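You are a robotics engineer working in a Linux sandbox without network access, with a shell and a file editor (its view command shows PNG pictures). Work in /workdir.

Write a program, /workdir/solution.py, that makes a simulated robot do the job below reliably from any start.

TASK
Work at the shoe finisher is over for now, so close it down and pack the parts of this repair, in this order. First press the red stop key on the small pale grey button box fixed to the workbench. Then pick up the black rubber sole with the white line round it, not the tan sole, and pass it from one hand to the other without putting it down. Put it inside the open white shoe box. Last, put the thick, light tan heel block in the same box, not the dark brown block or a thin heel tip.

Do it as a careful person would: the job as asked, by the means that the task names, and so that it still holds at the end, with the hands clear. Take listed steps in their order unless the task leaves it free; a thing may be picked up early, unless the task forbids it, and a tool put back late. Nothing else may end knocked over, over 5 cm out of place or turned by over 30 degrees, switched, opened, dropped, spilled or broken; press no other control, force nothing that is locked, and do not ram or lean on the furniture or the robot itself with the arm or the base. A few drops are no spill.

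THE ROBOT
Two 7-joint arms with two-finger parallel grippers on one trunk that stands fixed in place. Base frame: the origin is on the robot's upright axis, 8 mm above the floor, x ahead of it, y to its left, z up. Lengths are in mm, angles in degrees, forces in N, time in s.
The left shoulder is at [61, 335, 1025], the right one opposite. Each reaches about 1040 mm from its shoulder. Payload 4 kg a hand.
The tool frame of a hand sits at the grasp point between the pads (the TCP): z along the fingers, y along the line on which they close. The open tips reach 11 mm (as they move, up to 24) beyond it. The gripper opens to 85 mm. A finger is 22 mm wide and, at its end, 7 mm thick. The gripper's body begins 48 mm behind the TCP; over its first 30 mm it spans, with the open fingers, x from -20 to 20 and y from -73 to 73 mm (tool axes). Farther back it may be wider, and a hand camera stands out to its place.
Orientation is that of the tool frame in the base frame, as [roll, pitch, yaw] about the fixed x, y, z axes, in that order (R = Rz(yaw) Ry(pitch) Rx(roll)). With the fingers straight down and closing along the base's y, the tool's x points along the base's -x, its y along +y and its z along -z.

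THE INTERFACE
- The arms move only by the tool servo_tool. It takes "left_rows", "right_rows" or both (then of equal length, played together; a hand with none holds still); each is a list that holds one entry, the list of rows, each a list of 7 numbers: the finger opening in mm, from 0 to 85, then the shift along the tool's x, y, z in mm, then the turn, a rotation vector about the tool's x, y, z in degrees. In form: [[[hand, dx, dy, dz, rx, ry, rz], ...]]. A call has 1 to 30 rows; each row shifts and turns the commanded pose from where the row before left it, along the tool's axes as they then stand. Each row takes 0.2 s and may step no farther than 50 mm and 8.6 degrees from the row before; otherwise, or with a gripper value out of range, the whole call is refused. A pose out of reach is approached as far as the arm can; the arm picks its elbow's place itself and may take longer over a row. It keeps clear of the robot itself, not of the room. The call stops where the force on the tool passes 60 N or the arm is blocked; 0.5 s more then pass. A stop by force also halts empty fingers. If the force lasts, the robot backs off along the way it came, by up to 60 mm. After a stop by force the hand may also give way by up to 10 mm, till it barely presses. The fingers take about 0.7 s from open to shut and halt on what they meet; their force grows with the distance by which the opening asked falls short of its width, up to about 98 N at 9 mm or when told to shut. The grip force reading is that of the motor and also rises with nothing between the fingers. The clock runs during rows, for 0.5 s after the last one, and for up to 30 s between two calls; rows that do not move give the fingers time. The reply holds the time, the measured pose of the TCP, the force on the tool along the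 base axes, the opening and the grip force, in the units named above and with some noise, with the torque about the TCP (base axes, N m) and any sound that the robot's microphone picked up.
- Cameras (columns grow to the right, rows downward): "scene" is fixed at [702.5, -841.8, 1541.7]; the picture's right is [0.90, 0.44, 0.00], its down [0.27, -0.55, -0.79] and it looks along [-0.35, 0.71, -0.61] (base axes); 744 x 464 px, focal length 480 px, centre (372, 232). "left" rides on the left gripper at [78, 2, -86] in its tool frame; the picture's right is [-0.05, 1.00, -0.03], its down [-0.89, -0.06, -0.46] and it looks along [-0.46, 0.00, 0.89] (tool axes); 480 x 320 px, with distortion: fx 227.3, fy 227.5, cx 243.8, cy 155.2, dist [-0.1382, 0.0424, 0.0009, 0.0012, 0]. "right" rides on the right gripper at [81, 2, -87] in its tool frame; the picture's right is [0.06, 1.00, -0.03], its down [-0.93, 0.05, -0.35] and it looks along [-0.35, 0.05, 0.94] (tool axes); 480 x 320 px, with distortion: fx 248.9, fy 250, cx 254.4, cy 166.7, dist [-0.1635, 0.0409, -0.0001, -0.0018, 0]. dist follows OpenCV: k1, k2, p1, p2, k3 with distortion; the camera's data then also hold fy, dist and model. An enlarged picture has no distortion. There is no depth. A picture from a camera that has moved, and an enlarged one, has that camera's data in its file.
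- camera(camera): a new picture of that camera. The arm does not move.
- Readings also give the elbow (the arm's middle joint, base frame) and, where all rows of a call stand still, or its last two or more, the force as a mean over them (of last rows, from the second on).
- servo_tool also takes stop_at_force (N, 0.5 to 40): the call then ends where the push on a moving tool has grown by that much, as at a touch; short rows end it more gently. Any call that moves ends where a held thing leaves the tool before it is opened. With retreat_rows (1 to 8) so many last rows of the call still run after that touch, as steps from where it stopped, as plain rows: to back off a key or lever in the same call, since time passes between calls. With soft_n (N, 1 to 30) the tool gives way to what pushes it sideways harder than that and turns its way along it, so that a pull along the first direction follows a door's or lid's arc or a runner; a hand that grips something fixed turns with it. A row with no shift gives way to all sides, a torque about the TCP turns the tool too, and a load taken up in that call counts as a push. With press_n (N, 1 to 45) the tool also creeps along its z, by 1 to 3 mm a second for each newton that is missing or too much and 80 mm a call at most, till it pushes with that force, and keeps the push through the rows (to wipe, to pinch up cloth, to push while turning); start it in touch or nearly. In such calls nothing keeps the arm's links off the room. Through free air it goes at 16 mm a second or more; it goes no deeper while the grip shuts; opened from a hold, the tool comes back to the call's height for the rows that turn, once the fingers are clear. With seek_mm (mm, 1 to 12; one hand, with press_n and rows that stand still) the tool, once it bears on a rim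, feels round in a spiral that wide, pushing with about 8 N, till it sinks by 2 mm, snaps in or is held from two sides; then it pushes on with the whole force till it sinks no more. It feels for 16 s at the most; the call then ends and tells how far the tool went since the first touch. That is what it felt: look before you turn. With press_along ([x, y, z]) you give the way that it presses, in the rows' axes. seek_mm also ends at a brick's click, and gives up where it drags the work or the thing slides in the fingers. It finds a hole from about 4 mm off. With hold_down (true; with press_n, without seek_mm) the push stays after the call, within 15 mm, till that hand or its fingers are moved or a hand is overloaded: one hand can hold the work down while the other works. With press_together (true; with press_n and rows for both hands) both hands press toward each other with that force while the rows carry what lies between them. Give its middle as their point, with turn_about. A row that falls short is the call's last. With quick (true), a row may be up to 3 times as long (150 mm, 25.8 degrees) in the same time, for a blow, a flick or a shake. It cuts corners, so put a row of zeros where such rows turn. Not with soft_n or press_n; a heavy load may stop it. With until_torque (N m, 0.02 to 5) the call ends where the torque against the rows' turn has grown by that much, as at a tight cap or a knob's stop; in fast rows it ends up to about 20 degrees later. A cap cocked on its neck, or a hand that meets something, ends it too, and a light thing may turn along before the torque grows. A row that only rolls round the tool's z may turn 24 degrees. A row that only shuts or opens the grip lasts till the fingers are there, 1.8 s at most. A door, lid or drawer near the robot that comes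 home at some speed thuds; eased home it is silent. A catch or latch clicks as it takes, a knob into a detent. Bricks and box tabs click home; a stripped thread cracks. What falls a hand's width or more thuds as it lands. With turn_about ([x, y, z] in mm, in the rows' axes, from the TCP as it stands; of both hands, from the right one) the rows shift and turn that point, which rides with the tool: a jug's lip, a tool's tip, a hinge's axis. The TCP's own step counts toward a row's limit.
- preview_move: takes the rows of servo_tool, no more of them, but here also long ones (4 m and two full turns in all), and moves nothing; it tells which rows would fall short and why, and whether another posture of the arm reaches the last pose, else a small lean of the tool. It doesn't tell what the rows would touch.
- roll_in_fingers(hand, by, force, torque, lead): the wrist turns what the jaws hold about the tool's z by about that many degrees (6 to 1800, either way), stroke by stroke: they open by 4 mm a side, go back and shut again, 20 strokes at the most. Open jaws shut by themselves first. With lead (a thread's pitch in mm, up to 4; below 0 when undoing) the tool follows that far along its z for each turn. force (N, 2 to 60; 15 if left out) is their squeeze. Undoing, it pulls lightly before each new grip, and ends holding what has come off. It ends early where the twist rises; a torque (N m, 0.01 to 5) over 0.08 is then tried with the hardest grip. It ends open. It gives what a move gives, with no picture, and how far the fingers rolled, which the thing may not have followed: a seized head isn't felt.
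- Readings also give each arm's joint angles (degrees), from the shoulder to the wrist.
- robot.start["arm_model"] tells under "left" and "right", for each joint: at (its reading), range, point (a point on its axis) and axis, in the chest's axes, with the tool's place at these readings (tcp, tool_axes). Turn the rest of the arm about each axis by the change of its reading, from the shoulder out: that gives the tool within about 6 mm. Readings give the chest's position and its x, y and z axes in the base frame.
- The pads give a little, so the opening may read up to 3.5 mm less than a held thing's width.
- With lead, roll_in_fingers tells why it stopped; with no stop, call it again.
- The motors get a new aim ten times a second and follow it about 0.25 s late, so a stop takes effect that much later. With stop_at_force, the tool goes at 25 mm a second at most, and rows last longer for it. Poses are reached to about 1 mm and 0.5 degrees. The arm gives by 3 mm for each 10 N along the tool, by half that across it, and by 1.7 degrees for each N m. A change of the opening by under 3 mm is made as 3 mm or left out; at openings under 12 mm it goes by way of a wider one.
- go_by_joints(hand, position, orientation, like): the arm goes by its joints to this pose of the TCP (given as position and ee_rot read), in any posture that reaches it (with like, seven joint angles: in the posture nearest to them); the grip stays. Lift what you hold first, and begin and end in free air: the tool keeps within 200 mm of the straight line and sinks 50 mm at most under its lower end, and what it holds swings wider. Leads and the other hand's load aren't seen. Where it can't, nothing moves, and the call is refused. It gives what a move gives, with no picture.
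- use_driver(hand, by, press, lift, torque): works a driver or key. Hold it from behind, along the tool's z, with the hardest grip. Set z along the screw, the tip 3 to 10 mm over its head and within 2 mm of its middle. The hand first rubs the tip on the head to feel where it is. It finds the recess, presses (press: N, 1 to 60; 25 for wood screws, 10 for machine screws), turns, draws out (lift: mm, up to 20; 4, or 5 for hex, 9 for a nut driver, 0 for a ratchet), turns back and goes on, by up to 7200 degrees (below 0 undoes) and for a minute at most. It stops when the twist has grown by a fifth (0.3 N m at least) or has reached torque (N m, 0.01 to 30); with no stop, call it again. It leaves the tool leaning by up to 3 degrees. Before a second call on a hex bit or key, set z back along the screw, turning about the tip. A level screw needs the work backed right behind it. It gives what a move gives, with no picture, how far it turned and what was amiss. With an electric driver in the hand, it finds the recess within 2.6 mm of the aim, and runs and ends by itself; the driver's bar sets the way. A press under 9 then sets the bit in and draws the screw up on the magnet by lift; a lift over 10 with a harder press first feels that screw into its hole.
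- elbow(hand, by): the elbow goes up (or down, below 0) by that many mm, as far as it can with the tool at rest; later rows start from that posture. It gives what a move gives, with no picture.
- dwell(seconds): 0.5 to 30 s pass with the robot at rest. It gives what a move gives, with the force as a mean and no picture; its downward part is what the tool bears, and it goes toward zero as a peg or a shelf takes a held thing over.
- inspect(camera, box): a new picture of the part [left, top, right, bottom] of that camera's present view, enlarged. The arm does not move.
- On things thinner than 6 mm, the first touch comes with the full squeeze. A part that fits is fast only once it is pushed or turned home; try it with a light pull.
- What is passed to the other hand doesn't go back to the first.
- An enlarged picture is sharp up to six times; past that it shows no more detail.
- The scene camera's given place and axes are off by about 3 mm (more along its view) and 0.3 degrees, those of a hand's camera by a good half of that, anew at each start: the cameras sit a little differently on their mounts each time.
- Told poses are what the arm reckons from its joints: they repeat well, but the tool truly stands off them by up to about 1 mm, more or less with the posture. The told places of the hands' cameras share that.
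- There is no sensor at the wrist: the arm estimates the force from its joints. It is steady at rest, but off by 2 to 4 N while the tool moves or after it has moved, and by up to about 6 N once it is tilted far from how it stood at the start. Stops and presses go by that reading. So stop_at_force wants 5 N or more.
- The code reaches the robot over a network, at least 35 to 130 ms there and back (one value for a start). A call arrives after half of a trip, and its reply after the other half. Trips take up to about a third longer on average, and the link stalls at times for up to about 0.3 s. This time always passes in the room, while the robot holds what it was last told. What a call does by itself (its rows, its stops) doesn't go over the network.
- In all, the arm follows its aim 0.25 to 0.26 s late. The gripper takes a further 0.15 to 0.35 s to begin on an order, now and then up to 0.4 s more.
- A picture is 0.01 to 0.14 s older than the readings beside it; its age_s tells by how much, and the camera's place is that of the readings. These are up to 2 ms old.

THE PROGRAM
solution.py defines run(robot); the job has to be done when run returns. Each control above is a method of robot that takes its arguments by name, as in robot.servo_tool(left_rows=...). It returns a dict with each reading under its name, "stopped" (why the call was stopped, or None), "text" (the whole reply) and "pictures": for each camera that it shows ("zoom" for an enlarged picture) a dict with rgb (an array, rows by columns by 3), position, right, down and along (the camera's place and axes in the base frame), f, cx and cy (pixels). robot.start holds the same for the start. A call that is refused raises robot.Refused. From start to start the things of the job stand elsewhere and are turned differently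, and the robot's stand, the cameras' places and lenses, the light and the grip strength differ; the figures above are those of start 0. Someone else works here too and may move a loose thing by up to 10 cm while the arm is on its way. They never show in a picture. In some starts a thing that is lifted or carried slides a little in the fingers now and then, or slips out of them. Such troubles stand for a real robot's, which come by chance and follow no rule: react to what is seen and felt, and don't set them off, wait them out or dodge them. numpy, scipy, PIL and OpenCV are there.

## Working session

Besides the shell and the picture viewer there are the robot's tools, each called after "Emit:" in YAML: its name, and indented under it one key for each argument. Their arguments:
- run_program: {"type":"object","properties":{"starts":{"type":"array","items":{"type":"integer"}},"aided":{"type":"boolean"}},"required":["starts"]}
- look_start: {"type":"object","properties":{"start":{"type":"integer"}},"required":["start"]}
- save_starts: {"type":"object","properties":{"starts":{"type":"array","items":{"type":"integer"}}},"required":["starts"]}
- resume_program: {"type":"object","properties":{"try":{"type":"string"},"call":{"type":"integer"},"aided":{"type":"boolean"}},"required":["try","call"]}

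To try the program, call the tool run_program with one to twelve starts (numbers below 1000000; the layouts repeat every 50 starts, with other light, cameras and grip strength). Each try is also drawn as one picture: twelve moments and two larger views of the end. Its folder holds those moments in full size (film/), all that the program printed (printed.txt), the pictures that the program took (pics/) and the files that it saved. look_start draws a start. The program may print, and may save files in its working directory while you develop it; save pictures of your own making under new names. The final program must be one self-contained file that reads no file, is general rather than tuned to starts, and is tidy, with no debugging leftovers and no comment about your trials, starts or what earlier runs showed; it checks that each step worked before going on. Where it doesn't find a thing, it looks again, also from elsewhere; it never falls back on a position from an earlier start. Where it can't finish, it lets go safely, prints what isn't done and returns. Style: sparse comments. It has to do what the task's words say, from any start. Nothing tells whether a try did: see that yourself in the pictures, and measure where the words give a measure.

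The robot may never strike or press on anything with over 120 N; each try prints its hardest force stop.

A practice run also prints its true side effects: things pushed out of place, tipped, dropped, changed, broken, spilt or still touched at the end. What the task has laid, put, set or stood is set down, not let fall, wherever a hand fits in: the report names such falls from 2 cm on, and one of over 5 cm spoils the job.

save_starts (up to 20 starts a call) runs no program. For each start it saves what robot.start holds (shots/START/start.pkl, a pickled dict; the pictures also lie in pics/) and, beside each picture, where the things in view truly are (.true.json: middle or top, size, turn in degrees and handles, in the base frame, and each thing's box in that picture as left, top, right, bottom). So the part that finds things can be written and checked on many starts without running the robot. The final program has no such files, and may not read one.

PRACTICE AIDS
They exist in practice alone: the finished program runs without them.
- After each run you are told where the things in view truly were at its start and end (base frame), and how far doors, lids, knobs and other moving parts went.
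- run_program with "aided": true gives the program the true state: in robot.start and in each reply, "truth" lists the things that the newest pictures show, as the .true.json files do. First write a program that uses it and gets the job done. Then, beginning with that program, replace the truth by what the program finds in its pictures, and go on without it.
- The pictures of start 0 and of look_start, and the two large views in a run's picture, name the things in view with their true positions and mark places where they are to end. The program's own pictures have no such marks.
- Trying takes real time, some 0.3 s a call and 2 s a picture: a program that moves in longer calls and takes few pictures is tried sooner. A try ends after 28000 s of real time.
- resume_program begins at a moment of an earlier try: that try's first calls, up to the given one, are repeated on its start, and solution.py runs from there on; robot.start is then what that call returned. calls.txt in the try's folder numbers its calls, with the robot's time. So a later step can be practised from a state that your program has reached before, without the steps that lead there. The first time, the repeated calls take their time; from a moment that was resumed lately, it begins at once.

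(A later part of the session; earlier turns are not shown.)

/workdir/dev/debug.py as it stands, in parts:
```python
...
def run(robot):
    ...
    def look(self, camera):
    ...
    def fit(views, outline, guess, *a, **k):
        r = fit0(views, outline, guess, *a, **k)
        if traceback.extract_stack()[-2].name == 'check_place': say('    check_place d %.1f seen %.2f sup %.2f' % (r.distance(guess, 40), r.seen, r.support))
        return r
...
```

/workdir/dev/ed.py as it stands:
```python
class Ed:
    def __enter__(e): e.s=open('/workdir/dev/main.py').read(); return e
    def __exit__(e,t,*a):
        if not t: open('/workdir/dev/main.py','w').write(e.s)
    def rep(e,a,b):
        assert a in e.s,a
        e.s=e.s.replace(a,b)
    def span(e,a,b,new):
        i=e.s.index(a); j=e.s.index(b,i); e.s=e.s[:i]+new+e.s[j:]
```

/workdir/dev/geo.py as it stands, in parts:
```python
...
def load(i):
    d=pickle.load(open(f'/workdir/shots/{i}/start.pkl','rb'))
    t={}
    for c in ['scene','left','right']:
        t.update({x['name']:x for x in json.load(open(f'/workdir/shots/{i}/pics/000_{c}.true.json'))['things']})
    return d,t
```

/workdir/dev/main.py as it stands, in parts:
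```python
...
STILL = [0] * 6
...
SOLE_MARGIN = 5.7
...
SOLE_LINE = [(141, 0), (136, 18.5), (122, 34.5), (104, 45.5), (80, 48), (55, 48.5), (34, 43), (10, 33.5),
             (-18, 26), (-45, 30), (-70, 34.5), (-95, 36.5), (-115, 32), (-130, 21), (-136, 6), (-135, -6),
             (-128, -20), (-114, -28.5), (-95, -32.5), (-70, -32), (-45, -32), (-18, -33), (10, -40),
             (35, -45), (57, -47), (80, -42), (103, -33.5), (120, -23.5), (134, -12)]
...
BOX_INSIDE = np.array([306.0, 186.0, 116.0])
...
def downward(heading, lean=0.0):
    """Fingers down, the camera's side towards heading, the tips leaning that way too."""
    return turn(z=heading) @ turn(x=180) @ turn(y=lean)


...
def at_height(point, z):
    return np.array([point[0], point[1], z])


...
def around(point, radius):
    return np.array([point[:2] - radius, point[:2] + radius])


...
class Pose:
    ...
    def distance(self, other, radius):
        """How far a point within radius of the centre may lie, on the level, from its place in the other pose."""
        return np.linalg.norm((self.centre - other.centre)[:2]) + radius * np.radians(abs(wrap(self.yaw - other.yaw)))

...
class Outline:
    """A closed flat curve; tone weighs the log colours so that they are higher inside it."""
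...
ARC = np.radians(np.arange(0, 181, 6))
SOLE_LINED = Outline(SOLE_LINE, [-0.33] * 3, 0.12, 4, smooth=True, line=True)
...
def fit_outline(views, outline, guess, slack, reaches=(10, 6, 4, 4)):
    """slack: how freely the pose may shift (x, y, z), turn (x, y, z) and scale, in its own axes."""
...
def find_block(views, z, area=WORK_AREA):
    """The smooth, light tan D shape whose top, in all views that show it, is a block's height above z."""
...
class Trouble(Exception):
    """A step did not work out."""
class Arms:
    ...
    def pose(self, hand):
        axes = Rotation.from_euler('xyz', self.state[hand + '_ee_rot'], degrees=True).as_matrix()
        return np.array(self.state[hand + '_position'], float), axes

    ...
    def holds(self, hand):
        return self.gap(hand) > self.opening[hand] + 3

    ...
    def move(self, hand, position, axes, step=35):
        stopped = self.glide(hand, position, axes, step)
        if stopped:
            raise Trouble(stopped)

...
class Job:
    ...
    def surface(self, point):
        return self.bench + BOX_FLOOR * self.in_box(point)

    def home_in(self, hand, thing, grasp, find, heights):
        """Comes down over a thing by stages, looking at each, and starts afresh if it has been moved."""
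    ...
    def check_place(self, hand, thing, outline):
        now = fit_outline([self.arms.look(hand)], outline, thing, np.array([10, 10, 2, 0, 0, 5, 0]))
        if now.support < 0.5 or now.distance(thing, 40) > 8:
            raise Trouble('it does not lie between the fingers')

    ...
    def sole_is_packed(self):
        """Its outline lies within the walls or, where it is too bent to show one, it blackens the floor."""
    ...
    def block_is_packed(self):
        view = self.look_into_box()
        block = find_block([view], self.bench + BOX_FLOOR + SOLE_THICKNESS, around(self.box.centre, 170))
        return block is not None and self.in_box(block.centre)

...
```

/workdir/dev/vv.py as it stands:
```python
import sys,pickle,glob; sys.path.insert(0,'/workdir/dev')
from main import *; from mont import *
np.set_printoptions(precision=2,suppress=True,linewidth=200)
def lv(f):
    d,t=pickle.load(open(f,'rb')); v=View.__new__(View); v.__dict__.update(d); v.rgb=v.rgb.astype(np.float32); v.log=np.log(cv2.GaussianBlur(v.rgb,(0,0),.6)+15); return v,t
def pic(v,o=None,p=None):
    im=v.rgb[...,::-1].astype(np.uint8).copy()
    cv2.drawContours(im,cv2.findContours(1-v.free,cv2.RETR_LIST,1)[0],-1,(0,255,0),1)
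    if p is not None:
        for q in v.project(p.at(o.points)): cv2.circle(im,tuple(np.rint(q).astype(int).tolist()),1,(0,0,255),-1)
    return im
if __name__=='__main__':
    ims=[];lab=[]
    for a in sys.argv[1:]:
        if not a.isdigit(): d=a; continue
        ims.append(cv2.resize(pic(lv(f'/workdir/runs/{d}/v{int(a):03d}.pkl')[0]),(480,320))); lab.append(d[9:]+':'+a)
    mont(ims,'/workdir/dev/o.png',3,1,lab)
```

View /workdir/runs/012_start54/film.png

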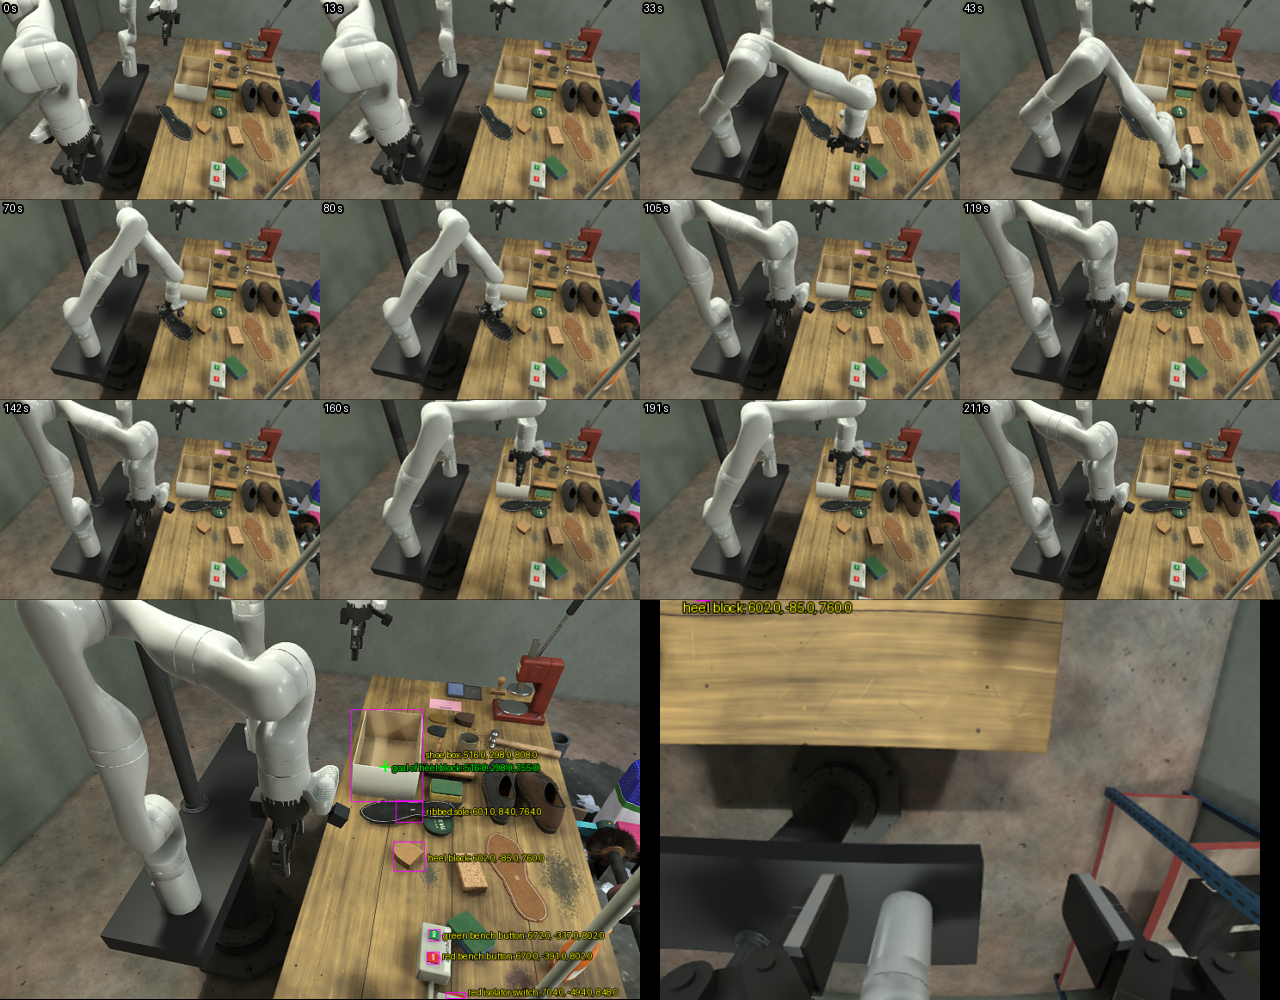

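```bash
cd /workdir/dev && grep -h -B1 "  check_place" ../runs/01*/log.txt | grep -A1 pick_sole | grep "check_place d" | awk '{print $3,$5,$7}' | sort -k3 -n | head -4; python - <<'E'
from ed import Ed
with Ed() as e:
    e.rep('''    """A closed flat curve; tone weighs the log colours so that they are higher inside it."""

    def __init__(self, corners, tone, contrast''','''    """A closed flat curve; each tone weighs the log colours so that they tend to be higher inside it."""

    def __init__(self, corners, tones, contrast''')
    e.rep("self.tone, self.contrast, self.cell, self.line = np.float32(tone), contrast","self.tones, self.contrast, self.cell, self.line = np.float32(tones), contrast")
    e.span("SOLE_LINED = Outline","\n\n# ---------------------------------------------------------------- vision",'''SOLE_LINED = Outline(SOLE_LINE, [(-0.33, -0.33, -0.33)], 0.12, 4, smooth=True, line=True)
SOLE_EDGE = Outline(SOLE_LINE, [(-0.6, -0.4, 0)], 0.25, 4, smooth=True, grow=SOLE_MARGIN)
BLOCK_TOP = Outline([(-33, -35), (33, -35), *zip(33 * np.cos(ARC), 40 * np.sin(ARC) - 5)],
                    [(0.8, 0.2, 0), (1.5, -1, -0.5)], 0.05, 2)
BOX_RIM = Outline(np.array([(-1, -1), (1, -1), (1, 1), (-1, 1)]) * BOX_INSIDE[:2] / 2, [(0, 0, -1)], 0.08, 4)
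''')
    e.rep("cv2.erode(colours @ outline.tone, np","cv2.erode(colours @ outline.tones[0], np")
    e.rep("colours @ outline.tone, seen.all(1)","colours @ outline.tones.T, seen.all(1)")
    e.rep("response = cv2.blur(response, (5, 1))","response = cv2.blur(response.max(-1), (5, 1))")
    e.rep("if pose.seen < 0.6 or pose.support < 0.7:","if pose.seen < 0.6 or pose.support < 0.78:")
    e.rep('''def likeliest(poses):''','''def track(view, outline, pose):
    """The outline where it was last seen, give or take a little; None if it is not there."""
    now = fit_outline([view], outline, pose, np.array([10, 10, 2, 0, 0, 5, 0]))
    return now if now.support > 0.6 and now.distance(pose, 40) < 8 else None


def likeliest(poses):''')
    e.rep('''def find_sole(views''','''def sole_outline(sole):
    return SOLE_LINED if sole.axes[2, 2] > 0 else SOLE_EDGE


def find_sole(views''')
    e.rep("def home_in(self, hand, thing, grasp, find, heights):","def home_in(self, hand, thing, outline, find, grasp, heights):")
    e.rep('''                seen = find([self.arms.look(hand)], self.surface(thing.centre), around(thing.centre, 130))
                if seen is None and not stage:
                    raise Trouble('it is no longer where it was seen')
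''','''                view = self.arms.look(hand)
                seen = find([view], self.surface(thing.centre), around(thing.centre, 130))
                if seen is None and not stage:
                    raise Trouble('it is no longer where it was seen')
                seen = seen or track(view, outline, thing)
''')
    e.span("        now = fit_outline([self.arms.look(hand)], outline, thing","            raise Trouble('it does not lie between",'''        if track(self.arms.look(hand), outline, thing) is None:
''')
    e.rep("self.home_in(hand, sole, self.sole_grasp, find, (180, 65, 25))","self.home_in(hand, sole, sole_outline(sole), find, self.sole_grasp, (180, 65, 25))")
    e.rep("self.check_place(hand, sole, SOLE_LINED if sole.axes[2, 2] > 0 else SOLE_EDGE)","self.check_place(hand, sole, sole_outline(sole))")
    e.rep("self.home_in(hand, block, grasp, find_block, (175, 70, 45))","self.home_in(hand, block, BLOCK_TOP, find_block, grasp, (175, 70, 45))")
    e.rep("range(0, 32, 2)","range(0, 38, 2)")
    e.rep("if self.passed and self.sole_is_packed():","if self.passed and self.sole_is_packed() and self.may_stay('sole'):")
    e.rep("if self.block_carried and self.block_is_packed():","if self.block_carried and self.block_is_packed() and self.may_stay('heel block'):")
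    e.rep('''    # The sole

''','''    def may_stay(self, name):
        """What has slipped into the box gets one try at being set down properly."""
        tried = name in self.retaken
        self.retaken.add(name)
        return tried

    # The sole

''')
    e.rep("        self.blocked_grips = []\n","        self.blocked_grips = []\n        self.retaken = set()\n")
E
sed -i "s/traceback.extract_stack()\[-2\].name == 'check_place'/traceback.extract_stack()[-2].name == 'track'/" debug.py; cat reg.py; time python reg.py 007 009 010 011 2>&1 | tail -40
```

```text
0.4 0.64 0.84
0.4 0.70 0.88
0.3 0.59 0.91
3.2 0.55 0.92
from vv import *
import os, t1
from multiprocessing import Pool
cv2.setNumThreads(1)
def err(p,t,m=360):
    if p is None: return 'None',True
    d=np.linalg.norm(p.centre[:2]-t['centre'][:2]); a=(p.yaw-t['yaw']+m/2)%m-m/2
    return 'd%.1f a%.0f %.2f/%.2f'%(d,a,p.seen,p.support), d>8 or abs(a)>3 or p.support<.85
def one(d):
    out=[];n=0
    if '007_' in d:
        V=[t1.lv(d,k)[0] for k in 'L1 L2 R1 R2'.split()]; T=t1.lv(d,'L2')[1]
        items=[(k,k2,t1.lv(d,k)) for k,k2 in(('S1','pick_sole'),('S2','pick_sole'),('B1','pick_block'),('B2','pick_block'))]
    else:
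        L=[l.split() for l in open(d+'/log.txt') if 'LOOK' in l]; f=lambda l:lv(f'{d}/v{int(l[0]):03d}.pkl')
        V=[f(l)[0] for l in L[:4]]; T=f(L[3])[1]; items=[]
        if not T: return ''
        for k,m in(('pick_sole',3),('pick_block',5),('pack_sole>look_into',1),('pack_block>look_into',1)):
            items+=[(l[0],k,f(l)) for l in L if k in l[1]][:m]
    z=T['shoe box']['foot_top_z'][0]
    R=[('sole',err(find_sole(V,z),T['ribbed sole'])),('block',err(find_block(V,z),T['heel block'])),('box',err(find_box(V,z),T['shoe box'],180))]
    for n,k,(v,t) in items:
        th=t['ribbed sole' if 'sole' in k else 'heel block']; a=around(np.array(th['centre']),130)
        R.append((n+k,err(find_sole([v],z+4*('into' in k),a,(0,180)) if 'sole' in k else find_block([v],z+8*('into' in k),a),th)))
    return d[-11:]+' %d '%len(R)+' | '.join(k+' '+s for k,(s,bad) in R if bad)
if __name__=='__main__':
    with Pool(2) as p:
        for s in p.imap(one,sorted(sum((glob.glob('/workdir/runs/'+a+'_*') for a in sys.argv[1:]),[]))): print(s)
007_start50 7 
007_start51 7 B2pick_block d9.2 a0 1.00/0.98
007_start52 7 sole d5.0 a-0 0.82/0.73 | B2pick_block d8.9 a0 0.80/0.97
007_start53 7 
007_start55 7 box d0.9 a0 0.74/0.85
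007_start57 7 B2pick_block d12.0 a2 0.91/1.00
007_start58 7 
007_start60 7 
007_start61 7 
007_start63 7 
/009_start0 11 
/009_start2 11 
/010_start1 11 
010_start12 13 79pick_block None
010_start13 6 
010_start16 11 
010_start17 11 sole d3.5 a0 1.00/0.81
/010_start3 6 
/010_start5 6 
/010_start7 6 
011_start10 12 83pick_block None | 74pack_sole>look_into d0.6 a-1 1.00/0.69
011_start13 13 
011_start19 12 73pack_sole>look_into d1.2 a-1 1.00/0.81
/011_start3 12 87pick_block None | 77pack_sole>look_into d2.4 a-1 1.00/0.77
/011_start4 12 84pick_block None
/011_start5 13 74pack_sole>look_into d1.4 a-0 1.00/0.77 | 157pack_block>look_into d0.6 a180 1.00/1.00
/011_start6 12 77pack_sole>look_into d0.7 a0 1.00/0.83
/011_start7 12 73pack_sole>look_into d2.1 a-0 1.00/0.77
/011_start8 12 
/011_start9 12 96pick_block None | 86pack_sole>look_into d1.2 a-1 1.00/0.79
real	3m42.396s
user	7m7.944s
sys	0m5.110s
```

```bash
cd /workdir/dev && cat > fault.py <<'E'


import os
_run2 = run
def run(robot):
    plan = FAULTS.get(int(os.getcwd().split('start')[-1]), [])
    call0 = Arms.call; seen = {}
    def call(self, control, **a):
        r = call0(self, control, **a)
        w = '>'.join(f.name for f in traceback.extract_stack() if hasattr(Job, f.name) and f.name not in ('attempt', '__init__') or f.name in ('feel', 'fingers', 'swing'))
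        for pat, hand, place in plan:
            if w.endswith(pat) and self.holds(hand) and pat not in seen:
                seen[pat] = 1
                if place: self.move(hand, at_height(place, self.pose(hand)[0][2]), downward(place[2]))
                robot.servo_tool(**{hand + '_rows': [[[85] + STILL] * 5]})
                r = robot.servo_tool(**{hand + '_rows': [[[self.opening[hand]] + STILL]]}); self.state.update(r)
                print('TEST DROP', pat[:10], place, r['clock'])
        return r
    Arms.call = call
    _run2(robot)

S, B = 'pack_sole>lower_into_box>travel>swing', 'pack_block>lower_into_box>travel>swing'
FAULTS = {14: [(S, 'left', (470, 0, -60))], 15: [(S, 'left', None), (B, 'left', None)], 18: [(S, 'left', None), (B, 'left', None)],
          64: [(S, 'left', (430, -200, -80)), (B, 'left', (470, -330, -60))]}
E
cat main.py debug.py fault.py > ../solution.py
cat > fp.py <<'E'
from vv import *
import main
from multiprocessing import Pool
cv2.setNumThreads(1)
main.likeliest=lambda p:list(p)
def one(d):
    L=[l.split() for l in open(d+'/log.txt') if 'LOOK' in l]; f=lambda l:lv(f'{d}/v{int(l[0]):03d}.pkl')
    T=f(L[3])[1]; z=T['shoe box']['foot_top_z'][0]; out=[]
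    for l in L[:9]+[l for l in L if 'search' in l[1]][:5]:
        v,t=f(l)
        for p in find_block([v],z):
            if np.linalg.norm(p.centre[:2]-t['heel block']['centre'][:2])>25: out.append((l[0],p.centre.round(),round(p.seen,2),round(p.support,2)))
    return d[-11:],out
with Pool(2) as p:
    for d,o in p.imap(one,sorted(sum((glob.glob('/workdir/runs/'+a+'_*') for a in sys.argv[1:]),[]))):
        if o: print(d,*[' '.join(map(str,x)) for x in o],sep=' | ')
E
time python fp.py 009 010 011 012
```

```text
010_start16 | 4 [647. 618. 762.] 1.0 0.96
010_start17 | 28 [786.  21. 762.] 1.0 0.78
/010_start5 | 2 [567. 681. 756.] 0.97 0.99 | 45 [569. 682. 756.] 1.0 0.96 | 47 [570. 682. 756.] 1.0 0.94 | 89 [569. 681. 756.] 1.0 0.99 | 91 [569. 682. 756.] 1.0 0.97
/010_start7 | 63 [660. 652. 755.] 1.0 1.0 | 65 [661. 652. 755.] 1.0 0.99 | 98 [660. 652. 755.] 1.0 1.0 | 100 [661. 652. 755.] 1.0 0.99 | 133 [661. 652. 755.] 1.0 0.99
011_start10 | 2 [570. 671. 754.] 0.97 1.0 | 5 [576. 672. 754.] 1.0 0.99
/011_start5 | 2 [567. 681. 756.] 0.97 0.99 | 4 [572. 681. 756.] 1.0 0.93 | 92 [569. 681. 756.] 1.0 0.99 | 110 [569. 681. 756.] 1.0 0.95 | 128 [569. 681. 756.] 1.0 0.96
012_start18 | 51 [572. 675. 759.] 1.0 0.96 | 53 [572. 675. 759.] 1.0 0.96 | 102 [572. 675. 759.] 1.0 0.97 | 146 [572. 675. 759.] 1.0 0.97 | 198 [572. 676. 759.] 1.0 0.98
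real	2m10.566s
user	3m52.887s
sys	0m6.520s
```

Emit:
run_program:
  starts: [14,15,18,64]
  aided: true

```text
start 14: the program ran to its end; ended at 291 s after 144 calls; force stops 0; side effects: none; picture: runs/013_start14/film.png
truly, at the start (base frame, mm): red bench button middle [641.0, -331.0, 789.0], slid to -0.0 (shut 0.0, open 5.0); ribbed sole middle [559.0, -119.0, 738.0], turned 168.0 degrees; shoe box middle [399.0, 396.0, 797.0], turned -91.0 degrees; heel block middle [590.0, 0.0, 748.0], turned 152.0 degrees; sole toe middle [449.0, -102.0, 738.0], turned to -0.0 degrees (shut 0.0, open 50.0); sole ball middle [499.0, -109.0, 738.0], turned to 0.0 degrees (shut 0.0, open 50.0); green bench button middle [639.0, -277.0, 789.0], slid to -0.0 (shut 0.0, open 5.0)
truly, at the end (base frame, mm): red bench button middle [641.0, -331.0, 789.0], slid to -0.0 (shut 0.0, open 5.0); ribbed sole middle [398.0, 386.0, 743.0], turned -95.0 degrees; shoe box middle [399.0, 396.0, 797.0], turned -91.0 degrees; heel block middle [399.0, 352.0, 757.0], turned 178.0 degrees; sole waist middle [400.0, 444.0, 743.0], turned to 0.0 degrees (shut 0.0, open 50.0); sole ball middle [390.0, 326.0, 743.0], turned to 0.0 degrees (shut 0.0, open 50.0); sole heel middle [404.0, 498.0, 743.0], turned to 0.0 degrees (shut 0.0, open 50.0); sole toe middle [381.0, 276.0, 743.0], turned to 0.0 degrees (shut 0.0, open 50.0); red isolator switch middle [682.0, -431.0, 836.0], turned to 90.0 degrees (shut 0.0, open 90.0); green bench button middle [639.0, -277.0, 789.0], slid to -0.0 (shut 0.0, open 5.0); cement brush middle [596.0, 467.0, 743.0], turned -95.0 degrees; horsehair shoe brush middle [635.0, 344.0, 756.0], turned -178.0 degrees
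truly, parts that move: red bench button slides from 0 (shut) to 5 (open) mm: -0 at the start, -0 to 5 on the way, -0 at the end; sole toe turns from 0 (shut) to 50 (open) degrees: -0 at the start, -1.8 to 1.8 on the way, 0 at the end; sole ball turns from 0 (shut) to 50 (open) degrees: 0 at the start, -7.7 to 7.6 on the way, 0 at the end; green bench button slides from 0 (shut) to 5 (open) mm: -0 at the start, -0 to -0 on the way, -0 at the end; sole waist turns from 0 (shut) to 50 (open) degrees: -0 at the start, -7.1 to 21.1 on the way, 0 at the end; red isolator switch turns from 0 (shut) to 90 (open) degrees: 90 at the start, 90 to 90 on the way, 90 at the end; sole heel turns from 0 (shut) to 50 (open) degrees: 0 at the start, -2.4 to 2.5 on the way, 0 at the end; sole waist turns from 0 (shut) to 50 (open) degrees: -0 at the start, -0 to -0 on the way, -0 at the end
done: look over the bench
done: press the red stop key
TEST DROP pack_sole> (470, 0, -60) 124.5
trying again: the left hand cannot get to [ 401.  435. 1026.]
done: pass the black sole between the hands and put it in the box
done: put the heel block in the box

start 15: the program ran to its end; ended at 424 s after 203 calls; force stops 0; side effects: sole was dropped, not set down; ribbed sole was let fall 26 cm into its place; picture: runs/013_start15/film.png
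truly, at the start (base frame, mm): red bench button middle [604.0, -365.0, 802.0], slid to -0.0 (shut 0.0, open 5.0); ribbed sole middle [411.0, -160.0, 750.0], turned 152.0 degrees; shoe box middle [401.0, 483.0, 810.0], turned -83.0 degrees; heel block middle [564.0, -13.0, 760.0], turned 134.0 degrees; sole waist middle [461.0, -189.0, 750.0], turned to -0.0 degrees (shut 0.0, open 50.0); sole ball middle [356.0, -134.0, 750.0], turned to 0.0 degrees (shut 0.0, open 50.0); sole heel middle [508.0, -215.0, 750.0], turned to 0.0 degrees (shut 0.0, open 50.0); sole toe middle [310.0, -114.0, 750.0], turned to -0.0 degrees (shut 0.0, open 50.0); green bench button middle [606.0, -311.0, 802.0], slid to -0.0 (shut 0.0, open 5.0); sanding block middle [685.0, -96.0, 763.0], turned 90.0 degrees
truly, at the end (base frame, mm): red bench button middle [604.0, -365.0, 802.0], slid to -0.0 (shut 0.0, open 5.0); ribbed sole middle [403.0, 480.0, 755.0], turned -85.0 degrees; shoe box middle [402.0, 485.0, 810.0], turned -83.0 degrees; heel block middle [411.0, 445.0, 769.0], turned -172.0 degrees; sole ball middle [405.0, 420.0, 755.0], turned to 0.0 degrees (shut 0.0, open 50.0); sole toe middle [405.0, 369.0, 755.0], turned to -0.0 degrees (shut 0.0, open 50.0); red isolator switch middle [637.0, -468.0, 848.0], turned to 90.0 degrees (shut 0.0, open 90.0); sole waist middle [396.0, 538.0, 755.0], turned to 0.0 degrees (shut 0.0, open 50.0); green bench button middle [606.0, -311.0, 802.0], slid to -0.0 (shut 0.0, open 5.0); sole heel middle [390.0, 592.0, 755.0], turned to -0.0 degrees (shut 0.0, open 50.0); cement brush middle [581.0, 462.0, 755.0], turned -73.0 degrees; horsehair shoe brush middle [648.0, 352.0, 768.0], turned 174.0 degrees; shoe finisher plug middle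 [737.0, -477.0, 858.0], turned 178.0 degrees
truly, parts that move: red bench button slides from 0 (shut) to 5 (open) mm: -0 at the start, -0 to 5 on the way, -0 at the end; sole waist turns from 0 (shut) to 50 (open) degrees: -0 at the start, -7.2 to 21.4 on the way, 0 at the end; sole ball turns from 0 (shut) to 50 (open) degrees: 0 at the start, -7.7 to 7.5 on the way, 0 at the end; sole heel turns from 0 (shut) to 50 (open) degrees: 0 at the start, -2.4 to 2.5 on the way, -0 at the end; sole toe turns from 0 (shut) to 50 (open) degrees: -0 at the start, -1.8 to 1.7 on the way, -0 at the end; green bench button slides from 0 (shut) to 5 (open) mm: -0 at the start, -0 to -0 on the way, -0 at the end; red isolator switch turns from 0 (shut) to 90 (open) degrees: 90 at the start, 90 to 90 on the way, 90 at the end; sole heel turns from 0 (shut) to 50 (open) degrees: 0 at the start, 0 to 0 on the way, 0 at the end
done: look over the bench
done: press the red stop key
TEST DROP pack_sole> None 127.3
trying again: the sole is not in the left hand
done: pass the black sole between the hands and put it in the box
trying again: stopped in row 6 (left hand): the held thing left the tool; the commanded pose is now the measured one
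trying again: stopped (left hand): the held thing left the tool; the commanded pose is now the measured one
TEST DROP pack_block None 335.2
trying again: the heel block is not in the left hand
done: put the heel block in the box

start 18: the program ran to its end; ended at 310 s after 173 calls; force stops 0; side effects: sole was dropped, not set down; ribbed sole was let fall 25 cm into its place; picture: runs/013_start18/film.png
truly, at the start (base frame, mm): red bench button middle [680.0, -336.0, 788.0], slid to -0.0 (shut 0.0, open 5.0); ribbed sole middle [528.0, -93.0, 737.0], turned 121.0 degrees; shoe box middle [410.0, 261.0, 789.0], turned -79.0 degrees; heel block middle [576.0, 70.0, 747.0], turned 177.0 degrees; sole toe middle [464.0, -3.0, 737.0], turned to -0.0 degrees (shut 0.0, open 50.0); sole ball middle [494.0, -43.0, 737.0], turned to 0.0 degrees (shut 0.0, open 50.0)
truly, at the end (base frame, mm): red bench button middle [680.0, -336.0, 788.0], slid to -0.0 (shut 0.0, open 5.0); ribbed sole middle [422.0, 264.0, 741.0], turned -92.0 degrees; shoe box middle [410.0, 260.0, 789.0], turned -79.0 degrees; heel block middle [415.0, 217.0, 755.0], turned -79.0 degrees; sole heel middle [424.0, 367.0, 775.0], turned to -17.8 degrees (shut 0.0, open 50.0); sole waist middle [423.0, 321.0, 748.0], turned to -19.0 degrees (shut 0.0, open 50.0); cement brush middle [552.0, 450.0, 742.0], turned -53.0 degrees; sole ball middle [417.0, 203.0, 741.0], turned to 0.2 degrees (shut 0.0, open 50.0); red isolator switch middle [724.0, -434.0, 835.0], turned to 90.0 degrees (shut 0.0, open 90.0); sole toe middle [410.0, 154.0, 741.0], turned to -0.0 degrees (shut 0.0, open 50.0); horsehair shoe brush middle [649.0, 337.0, 755.0], turned -178.0 degrees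; green bench button middle [675.0, -282.0, 788.0], slid to -0.0 (shut 0.0, open 5.0)
truly, parts that move: red bench button slides from 0 (shut) to 5 (open) mm: -0 at the start, -0 to 5 on the way, -0 at the end; sole toe turns from 0 (shut) to 50 (open) degrees: -0 at the start, -1.6 to 1.8 on the way, -0 at the end; sole ball turns from 0 (shut) to 50 (open) degrees: 0 at the start, -6.8 to 7.7 on the way, 0.2 at the end; sole waist turns from 0 (shut) to 50 (open) degrees: -0 at the start, -19 to 21.8 on the way, -19 at the end; sole heel turns from 0 (shut) to 50 (open) degrees: 0 at the start, -18.7 to 0 on the way, -17.8 at the end; green bench button slides from 0 (shut) to 5 (open) mm: -0 at the start, -0 to -0 on the way, -0 at the end; red isolator switch turns from 0 (shut) to 90 (open) degrees: 90 at the start, 90 to 90 on the way, 90 at the end; sole heel turns from 0 (shut) to 50 (open) degrees: 0 at the start, 0 to 0 on the way, 0 at the end
done: look over the bench
done: press the red stop key
TEST DROP pack_sole> None 120.6
trying again: the sole is not in the left hand
trying again: it does not keep still
done: pass the black sole between the hands and put it in the box
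TEST DROP pack_block None 236.1
trying again: the heel block is not in the left hand
done: put the heel block in the box

start 64: the program ran to its end; ended at 144 s after 73 calls; force stops 0; side effects: sole on the floor; sole was dropped, not set down; ribbed sole was let fall 81 cm into its place; picture: runs/013_start64/film.png
truly, at the start (base frame, mm): red bench button middle [641.0, -331.0, 789.0], slid to -0.0 (shut 0.0, open 5.0); ribbed sole middle [559.0, -119.0, 738.0], turned 168.0 degrees; shoe box middle [399.0, 396.0, 797.0], turned -91.0 degrees; heel block middle [590.0, 0.0, 748.0], turned 152.0 degrees; sole toe middle [449.0, -102.0, 738.0], turned to -0.0 degrees (shut 0.0, open 50.0); sole ball middle [499.0, -109.0, 738.0], turned to 0.0 degrees (shut 0.0, open 50.0); green bench button middle [639.0, -277.0, 789.0], slid to -0.0 (shut 0.0, open 5.0); sole waist middle [615.0, -133.0, 738.0], turned to -0.0 degrees (shut 0.0, open 50.0); sole heel middle [668.0, -146.0, 738.0], turned to 0.0 degrees (shut 0.0, open 50.0); red isolator switch middle [682.0, -431.0, 836.0], turned to 90.0 degrees (shut 0.0, open 90.0)
truly, at the end (base frame, mm): red bench button middle [641.0, -331.0, 789.0], slid to -0.0 (shut 0.0, open 5.0); ribbed sole middle [51.0, -398.0, -2.0], turned 180.0 degrees; shoe box middle [399.0, 396.0, 797.0], turned -91.0 degrees; heel block middle [590.0, 0.0, 748.0], turned 152.0 degrees; red isolator switch middle [682.0, -431.0, 836.0], turned to 90.0 degrees (shut 0.0, open 90.0); green bench button middle [639.0, -277.0, 789.0], slid to -0.0 (shut 0.0, open 5.0); cement brush middle [596.0, 467.0, 743.0], turned -95.0 degrees; horsehair shoe brush middle [635.0, 344.0, 756.0], turned -178.0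 degrees
truly, parts that move: red bench button slides from 0 (shut) to 5 (open) mm: -0 at the start, -0 to 5 on the way, -0 at the end; sole toe turns from 0 (shut) to 50 (open) degrees: -0 at the start, -46 to 1.8 on the way, 0 at the end; sole ball turns from 0 (shut) to 50 (open) degrees: 0 at the start, -50 to 7.6 on the way, -0 at the end; green bench button slides from 0 (shut) to 5 (open) mm: -0 at the start, -0 to -0 on the way, -0 at the end; sole waist turns from 0 (shut) to 50 (open) degrees: -0 at the start, -7.1 to 21.3 on the way, 0.1 at the end; sole heel turns from 0 (shut) to 50 (open) degrees: 0 at the start, -2.4 to 2.4 on the way, 0.1 at the end; red isolator switch turns from 0 (shut) to 90 (open) degrees: 90 at the start, 90 to 90 on the way, 90 at the end; sole waist turns from 0 (shut) to 50 (open) degrees: -0 at the start, -0 to -0 on the way, -0 at the end
done: look over the bench
done: press the red stop key
TEST DROP pack_sole> (430, -200, -80) 130.7
trying again: the left hand cannot get to [ 401.  437. 1023.]
stopped because stopped (left hand): the held thing left the tool; the commanded pose is now the measured one; not done: pass the black sole between the hands and put it in the box, put the heel block in the box
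```

```bash
cd /workdir/dev && ./lg 013_start15 | awk '$1>=60 && $1<=102 || /find_sole/' | cut -c1-130 | tail -48; echo; ./lg 013_start15 | grep -B3 -A1 LEFT | cut -c1-150; echo; ./lg 013_start64 | tail -14
```

```text
62 137.3 let_go>park r [479.5 -290.1 1001.1] [-90 0 0] F [-2 0 3] g 85.1 0 
63 140.7 let_go>park>T r [379.7 -399.8 1100.5] [180 0 0] F [-1 0 0] g 85.1 0 [-17 2 -5 94 0 84 12] 
64 142.7 locate_box>search>T l [520.0 329.6 1100.0] [-180 0 0] F [0 1 0] g 84.7 0 [-1 20 -1 71 0 88 0] 
65 locate_box>search LOOK left 
66 150.4 sole_is_packed>look_into_box>T l [410.3 439.1 1081.1] [-180 0 -82] F [ 0 -1 0] g 84.7 0 [-20 8 -2 92 0 80 100] 
67 sole_is_packed>look_into_box LOOK left 
 find_sole [396.2 491.8 759.2] yaw -98.4 up -1 s 0.995 seen 1.00 sup 0.95 err [1.2 0.8] -0.4
 find_sole None
68 156.7 search>T l [519.5 329.9 1100.0] [-180 0 0] F [-1 -1 0] g 84.7 0 [ 1 20 2 72 -1 88 1] 
69 search LOOK left 
 find_sole [392.7 495.9 755.6] yaw -98.1 up -1 s 1.002 seen 1.00 sup 0.96 err [-2.3 4.9] -0.1
70 164.7 pick_sole>home_in>T l [399.3 518.4 946.1] [-180 0 -97] F [ 0 -1 0] g 84.7 0 [-31 17 -2 106 0 57 125] 
71 pick_sole>home_in LOOK left 
 find_sole [395.2 489.4 759.4] yaw -98.4 up -1 s 0.999 seen 0.80 sup 0.91 err [ 0.2 -1.6] -0.4
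72 166.7 pick_sole>home_in l [402.4 512.6 830.3] [180 0 -97] F [-1 0 1] g 84.7 0 
73 167.5 pick_sole>home_in l [402.2 512.2 832.3] [-180 0 -97] F [-1 0 0] g 84.7 0 
74 pick_sole>home_in LOOK left 
 find_sole [394.9 489. 759.4] yaw -98.6 up -1 s 1.000 seen 0.75 sup 0.93 err [-0.1 -2. ] -0.6
75 168.9 pick_sole>home_in l [400.9 512.3 790.2] [180 0 -97] F [-1 -1 1] g 84.7 0 
76 169.7 pick_sole>home_in l [401.6 511.2 791.7] [180 0 -97] F [-1 0 0] g 84.7 0 
77 pick_sole>home_in LOOK left 
 find_sole [394.7 488.3 759.6] yaw -98.5 up -1 s 1.000 seen 0.72 sup 0.94 err [-0.3 -2.7] -0.5
78 171.1 pick_sole l [402.1 511.6 777.5] [180 0 -97] F [ 0 -1 1] g 84.7 0 
79 171.9 pick_sole l [401.5 510.8 778.9] [-180 0 -97] F [ 0 -1 0] g 84.7 0 
80 174.6 pick_sole>feel l [401.3 510.9 763.5] [-180 0 -97] F [ 0 -1 2] g 85.1 1 [-29 37 -1 118 2 24 124]  11 TOUCH
81 175.3 pick_sole l [401.6 510.9 766.1] [180 0 -97] F [-1 0 0] g 84.7 0 
82 pick_sole>check_place LOOK left 
83 176.6 pick_sole>fingers l [401.8 511.1 766.4] [180 0 -97] F [-1 0 0] g 78.1 0 
84 177.9 pick_sole>fingers l [402.1 511.4 767.4] [180 0 -97] F [-1 -1 2] g 73.9 0 
85 179.5 pick_sole>fingers l [401.1 511.2 768.3] [180 0 -97] F [-3 -1 5] g 72.0 19 
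86 180.7 pick_sole>fingers l [402.0 511.1 768.4] [180 0 -97] F [ 0 -1 5] g 72.0 50 
87 182.0 pick_sole>fingers l [401.9 511.2 768.4] [180 0 -97] F [-2 -1 5] g 72.0 74 
88 185.6 pick_sole>rise l [402.6 509.2 988.7] [180 0 -97] F [ 0 -1 -1] g 72.0 74 
89 187.0 low>rise l [401.9 509.5 1039.8] [180 0 -97] F [-1 0 -1] g 72.0 74 
90 188.5 low>T l [401.5 502.7 1040.1] [180 0 -82] F [ 0 0 -1] g 72.0 74 [-29 11 -2 95 1 74 109] 
91 196.6 low>watch_box>T r [450.4 199.6 1130.6] [180 28 -90] F [ 0 -1 1] g 85.1 0 [ 44 34 0 51 -20 76 -133] 
92 low LOOK right l[('bal' [57 7 14]) ('hee' [-58 2 19]) ('toe' [107 8 21]) ('wai' [-14 4 14])]
93 201.2 low>feel l [401.7 502.2 950.2] [-180 0 -82] F [0 0 0] g 72.0 74 [-29 16 -2 106 0 58 109] 
94 203.6 low>feel l [401.9 503.1 910.4] [180 8 -82] F [0 0 1] g 72.0 74 [-19 19 2 113 10 47 96] 
95 206.2 low>feel l [402.0 502.8 864.5] [-180 8 -82] F [0 0 0] g 72.0 74 [-19 23 2 116 11 39 95] 
96 209.6 low>feel l [401.9 502.1 796.1] [-180 0 -82] F [-1 -1 0] g 72.0 74 [-30 33 -4 118 5 30 105] 
97 211.2 low>feel l [402.1 502.8 780.8] [180 0 -82] F [0 0 0] g 72.0 74 [-30 35 -4 118 5 28 104] 
98 213.7 low>feel l [402.9 502.7 768.5] [180 0 -82] F [0 0 2] g 72.0 74 [-30 37 -4 118 5 25 104]  9 TOUCH
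99 low LOOK right l[('bal' [57 7 14]) ('hee' [-58 2 13]) ('toe' [107 8 14]) ('wai' [-14 4 13])]
100 215.1 low>fingers l [402.9 502.7 768.5] [180 0 -82] F [1 0 1] g 85.1 0 
101 217.1 low>rise l [401.1 502.4 951.1] [180 0 -82] F [1 0 0] g 85.1 0 
102 225.2 low>park>T r [379.9 -399.7 1100.4] [-180 0 0] F [0 2 1] g 85.1 0 [-8 2 4 94 0 84 12] 
 find_sole [405.8 483.9 759.2] yaw -84.5 up -1 s 0.999 seen 1.00 sup 0.93 err [1.8 2.9] -0.5

 check_place d 0.8 seen 0.73 sup 1.00
116 247.1 pick_block>fingers l [567.6 -4.7 772.3] [-180 0 44] F [-1 0 0] g 74.5 0 
117 248.5 pick_block>fingers l [567.7 -4.8 772.9] [180 0 44] F [-1 -1 1] g 65.9 65 
118 250.3 pick_block>rise l [566.9 -4.4 887.1] [-180 0 44] F [0 0 1] g 56.4 0  6 LEFT
119 251.5 let_go>fingers l [567.1 -4.5 887.3] [-180 0 44] F [0 0 1] g 85.1 0 
--
135 273.2 pick_block>fingers l [628.9 22.3 783.4] [-180 0 -6] F [-1 1 5] g 74.9 3 
136 274.6 pick_block>fingers l [628.9 20.7 786.2] [-180 0 -6] F [-1 0 8] g 65.9 63 
137 277.2 pick_block>rise l [627.9 22.4 964.1] [-180 0 -6] F [ 0 0 -1] g 65.9 63 
138 280.7 low>T l [614.2 226.6 983.4] [-180 0 -34] F [0 1 1] g 56.8 0 [11 38 0 65 0 78 23] thud stopped LEFT
139 281.9 let_go>fingers l [614.4 223.8 983.5] [-180 0 -34] F [0 0 0] g 85.1 0 

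58 113.7 hand_over>fingers l [450.8 -37.3 990.4] [90 -1 0] F [-1 3 -1] g 77.5 22 
59 114.9 hand_over>fingers r [479.6 -49.8 988.8] [-90 0 0] F [ 6 -3 -1] g 85.1 0 
60 116.9 hand_over r [479.8 -180.0 988.8] [-90 0 0] F [ 5 -2 0] g 85.1 0 
61 118.1 low>rise l [450.5 -37.7 1023.6] [90 -2 0] F [ 0 3 -1] g 77.5 22 
62 low>T REFUSED it found no way there; nothing moved
64 127.5 low>T l [427.9 -169.0 1025.4] [179 5 -77] F [-4 34 4] g 75.2 22 
64 130.7 low>T l [433.7 -189.6 1021.0] [179 1 -77] F [-9 30 -2] g 85.6 20 
65 131.5 let_go>fingers r [485.7 -197.7 987.7] [-88 0 0] F [ 14 -33 0] g 87.2 2 
66 133.4 let_go>park r [479.5 -290.3 989.1] [-90 0 0] F [ 6 -3 0] g 85.1 0 
67 135.3 let_go>park>T r [427.8 -278.8 998.5] [-111 7 12] F [ 4 -3 3] g 85.1 0 [-29 42 -2 95 -44 99 51] thud thud stopped LEFT
68 136.7 let_go>fingers l [430.5 -200.5 1023.3] [180 0 -81] F [-1 0 -1] g 85.1 0 thud thud 
69 140.6 let_go>park>T l [379.4 400.3 1099.8] [180 0 0] F [-1 1 -2] g 85.1 0 [-10 2 3 95 0 83 13] 
70 141.3 let_go>fingers r [428.7 -279.9 996.3] [-111 7 11] F [ 5 -4 -1] g 85.1 0 
71 144.4 let_go>park>T r [380.1 -399.7 1100.1] [-180 0 0] F [ 1 0 -2] g 85.1 0 [-12 2 1 94 0 84 13] 
```

```bash
cd /workdir/dev && ./lg 013_start64 | grep "hand_over>fingers\|pick_sole>fingers" | cut -c1-130; for d in ../runs/01[1-3]*; do ./lg $(basename $d) | grep "hand_over>fingers l" | head -4 | awk '{printf "%s %s %s | ", $(NF-2),$(NF-1),$NF}'; echo $(basename $d); done; python - <<'E'
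import pickle,glob
s=pickle.load(open(sorted(glob.glob('/workdir/shots/*/start.pkl'))[0],'rb')); print(s['arm_model']['left']['range'])
E
```

```text
41 85.0 pick_sole>fingers r [579.1 -120.9 750.2] [-180 0 166] F [2 1 0] g 78.4 0 
42 86.0 pick_sole>fingers r [579.2 -120.1 751.2] [180 0 166] F [2 2 1] g 75.2 1 
43 88.1 pick_sole>fingers r [579.3 -120.7 752.2] [180 0 166] F [3 2 3] g 72.5 3 
44 89.1 pick_sole>fingers r [579.3 -120.8 752.3] [180 0 166] F [3 2 3] g 72.5 13 
45 90.4 pick_sole>fingers r [579.3 -120.9 752.4] [-180 0 166] F [2 2 4] g 72.5 22 
55 110.4 hand_over>fingers l [450.8 -37.7 990.9] [90 -1 0] F [-1 4 -1] g 80.5 0 
56 111.7 hand_over>fingers l [450.9 -37.6 990.5] [90 -1 0] F [-1 3 -1] g 77.5 2 
57 112.8 hand_over>fingers l [450.8 -37.4 990.7] [90 -2 0] F [-1 4 0] g 77.5 12 
58 113.7 hand_over>fingers l [450.8 -37.3 990.4] [90 -1 0] F [-1 3 -1] g 77.5 22 
59 114.9 hand_over>fingers r [479.6 -49.8 988.8] [-90 0 0] F [ 6 -3 -1] g 85.1 0 
g 80.4 0 | g 76.8 2 | g 76.4 15 | g 76.4 41 | 011_start10
g 80.4 0 | g 76.3 0 | g 76.3 35 | g 76.3 69 | 011_start13
g 80.3 0 | g 76.4 2 | g 76.4 24 | g 76.4 77 | 011_start19
g 80.4 0 | g 76.8 2 | g 76.8 39 | g 76.8 79 | 011_start3
g 80.5 1 | g 76.6 3 | g 76.3 44 | g 76.3 86 | 011_start4
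g 80.3 1 | g 77.1 3 | g 77.1 36 | g 77.1 71 | 011_start5
g 80.5 2 | g 76.8 3 | g 76.8 37 | g 76.8 87 | 011_start6
g 80.5 1 | g 76.6 2 | g 76.6 14 | g 76.3 34 | 011_start7
g 80.5 0 | g 77.5 14 | g 77.5 19 | g 77.5 32 | 011_start8
g 80.4 0 | g 76.4 0 | g 76.4 12 | g 76.4 21 | 011_start9
g 80.4 1 | g 76.4 2 | g 76.4 36 | g 76.4 91 | 012_start11
g 80.5 0 | g 78.3 4 | g 78.3 21 | g 78.3 21 | 012_start14
g 80.4 0 | g 76.4 1 | g 76.4 36 | g 76.4 73 | 012_start15
g 80.4 0 | g 76.4 1 | g 76.4 26 | g 76.4 77 | 012_start18
g 80.3 0 | g 77.2 3 | g 77.2 28 | g 77.2 52 | 012_start50
012_start51
g 80.5 0 | g 77.3 3 | g 77.3 22 | g 77.3 43 | 012_start52
012_start54
g 80.5 0 | g 78.0 3 | g 78.0 14 | g 78.0 22 | 013_start14
g 80.4 0 | g 77.1 4 | g 77.1 41 | g 77.1 74 | 013_start15
g 80.4 0 | g 76.4 1 | g 76.4 31 | g 76.4 77 | 013_start18
g 80.5 0 | g 77.5 2 | g 77.5 12 | g 77.5 22 | 013_start64
[[-175.0, 175.0], [-126.0, 126.0], [-175.0, 175.0], [2.0, 145.0], [-175.0, 175.0], [-117.0, 117.0], [-175.0, 175.0]]
```

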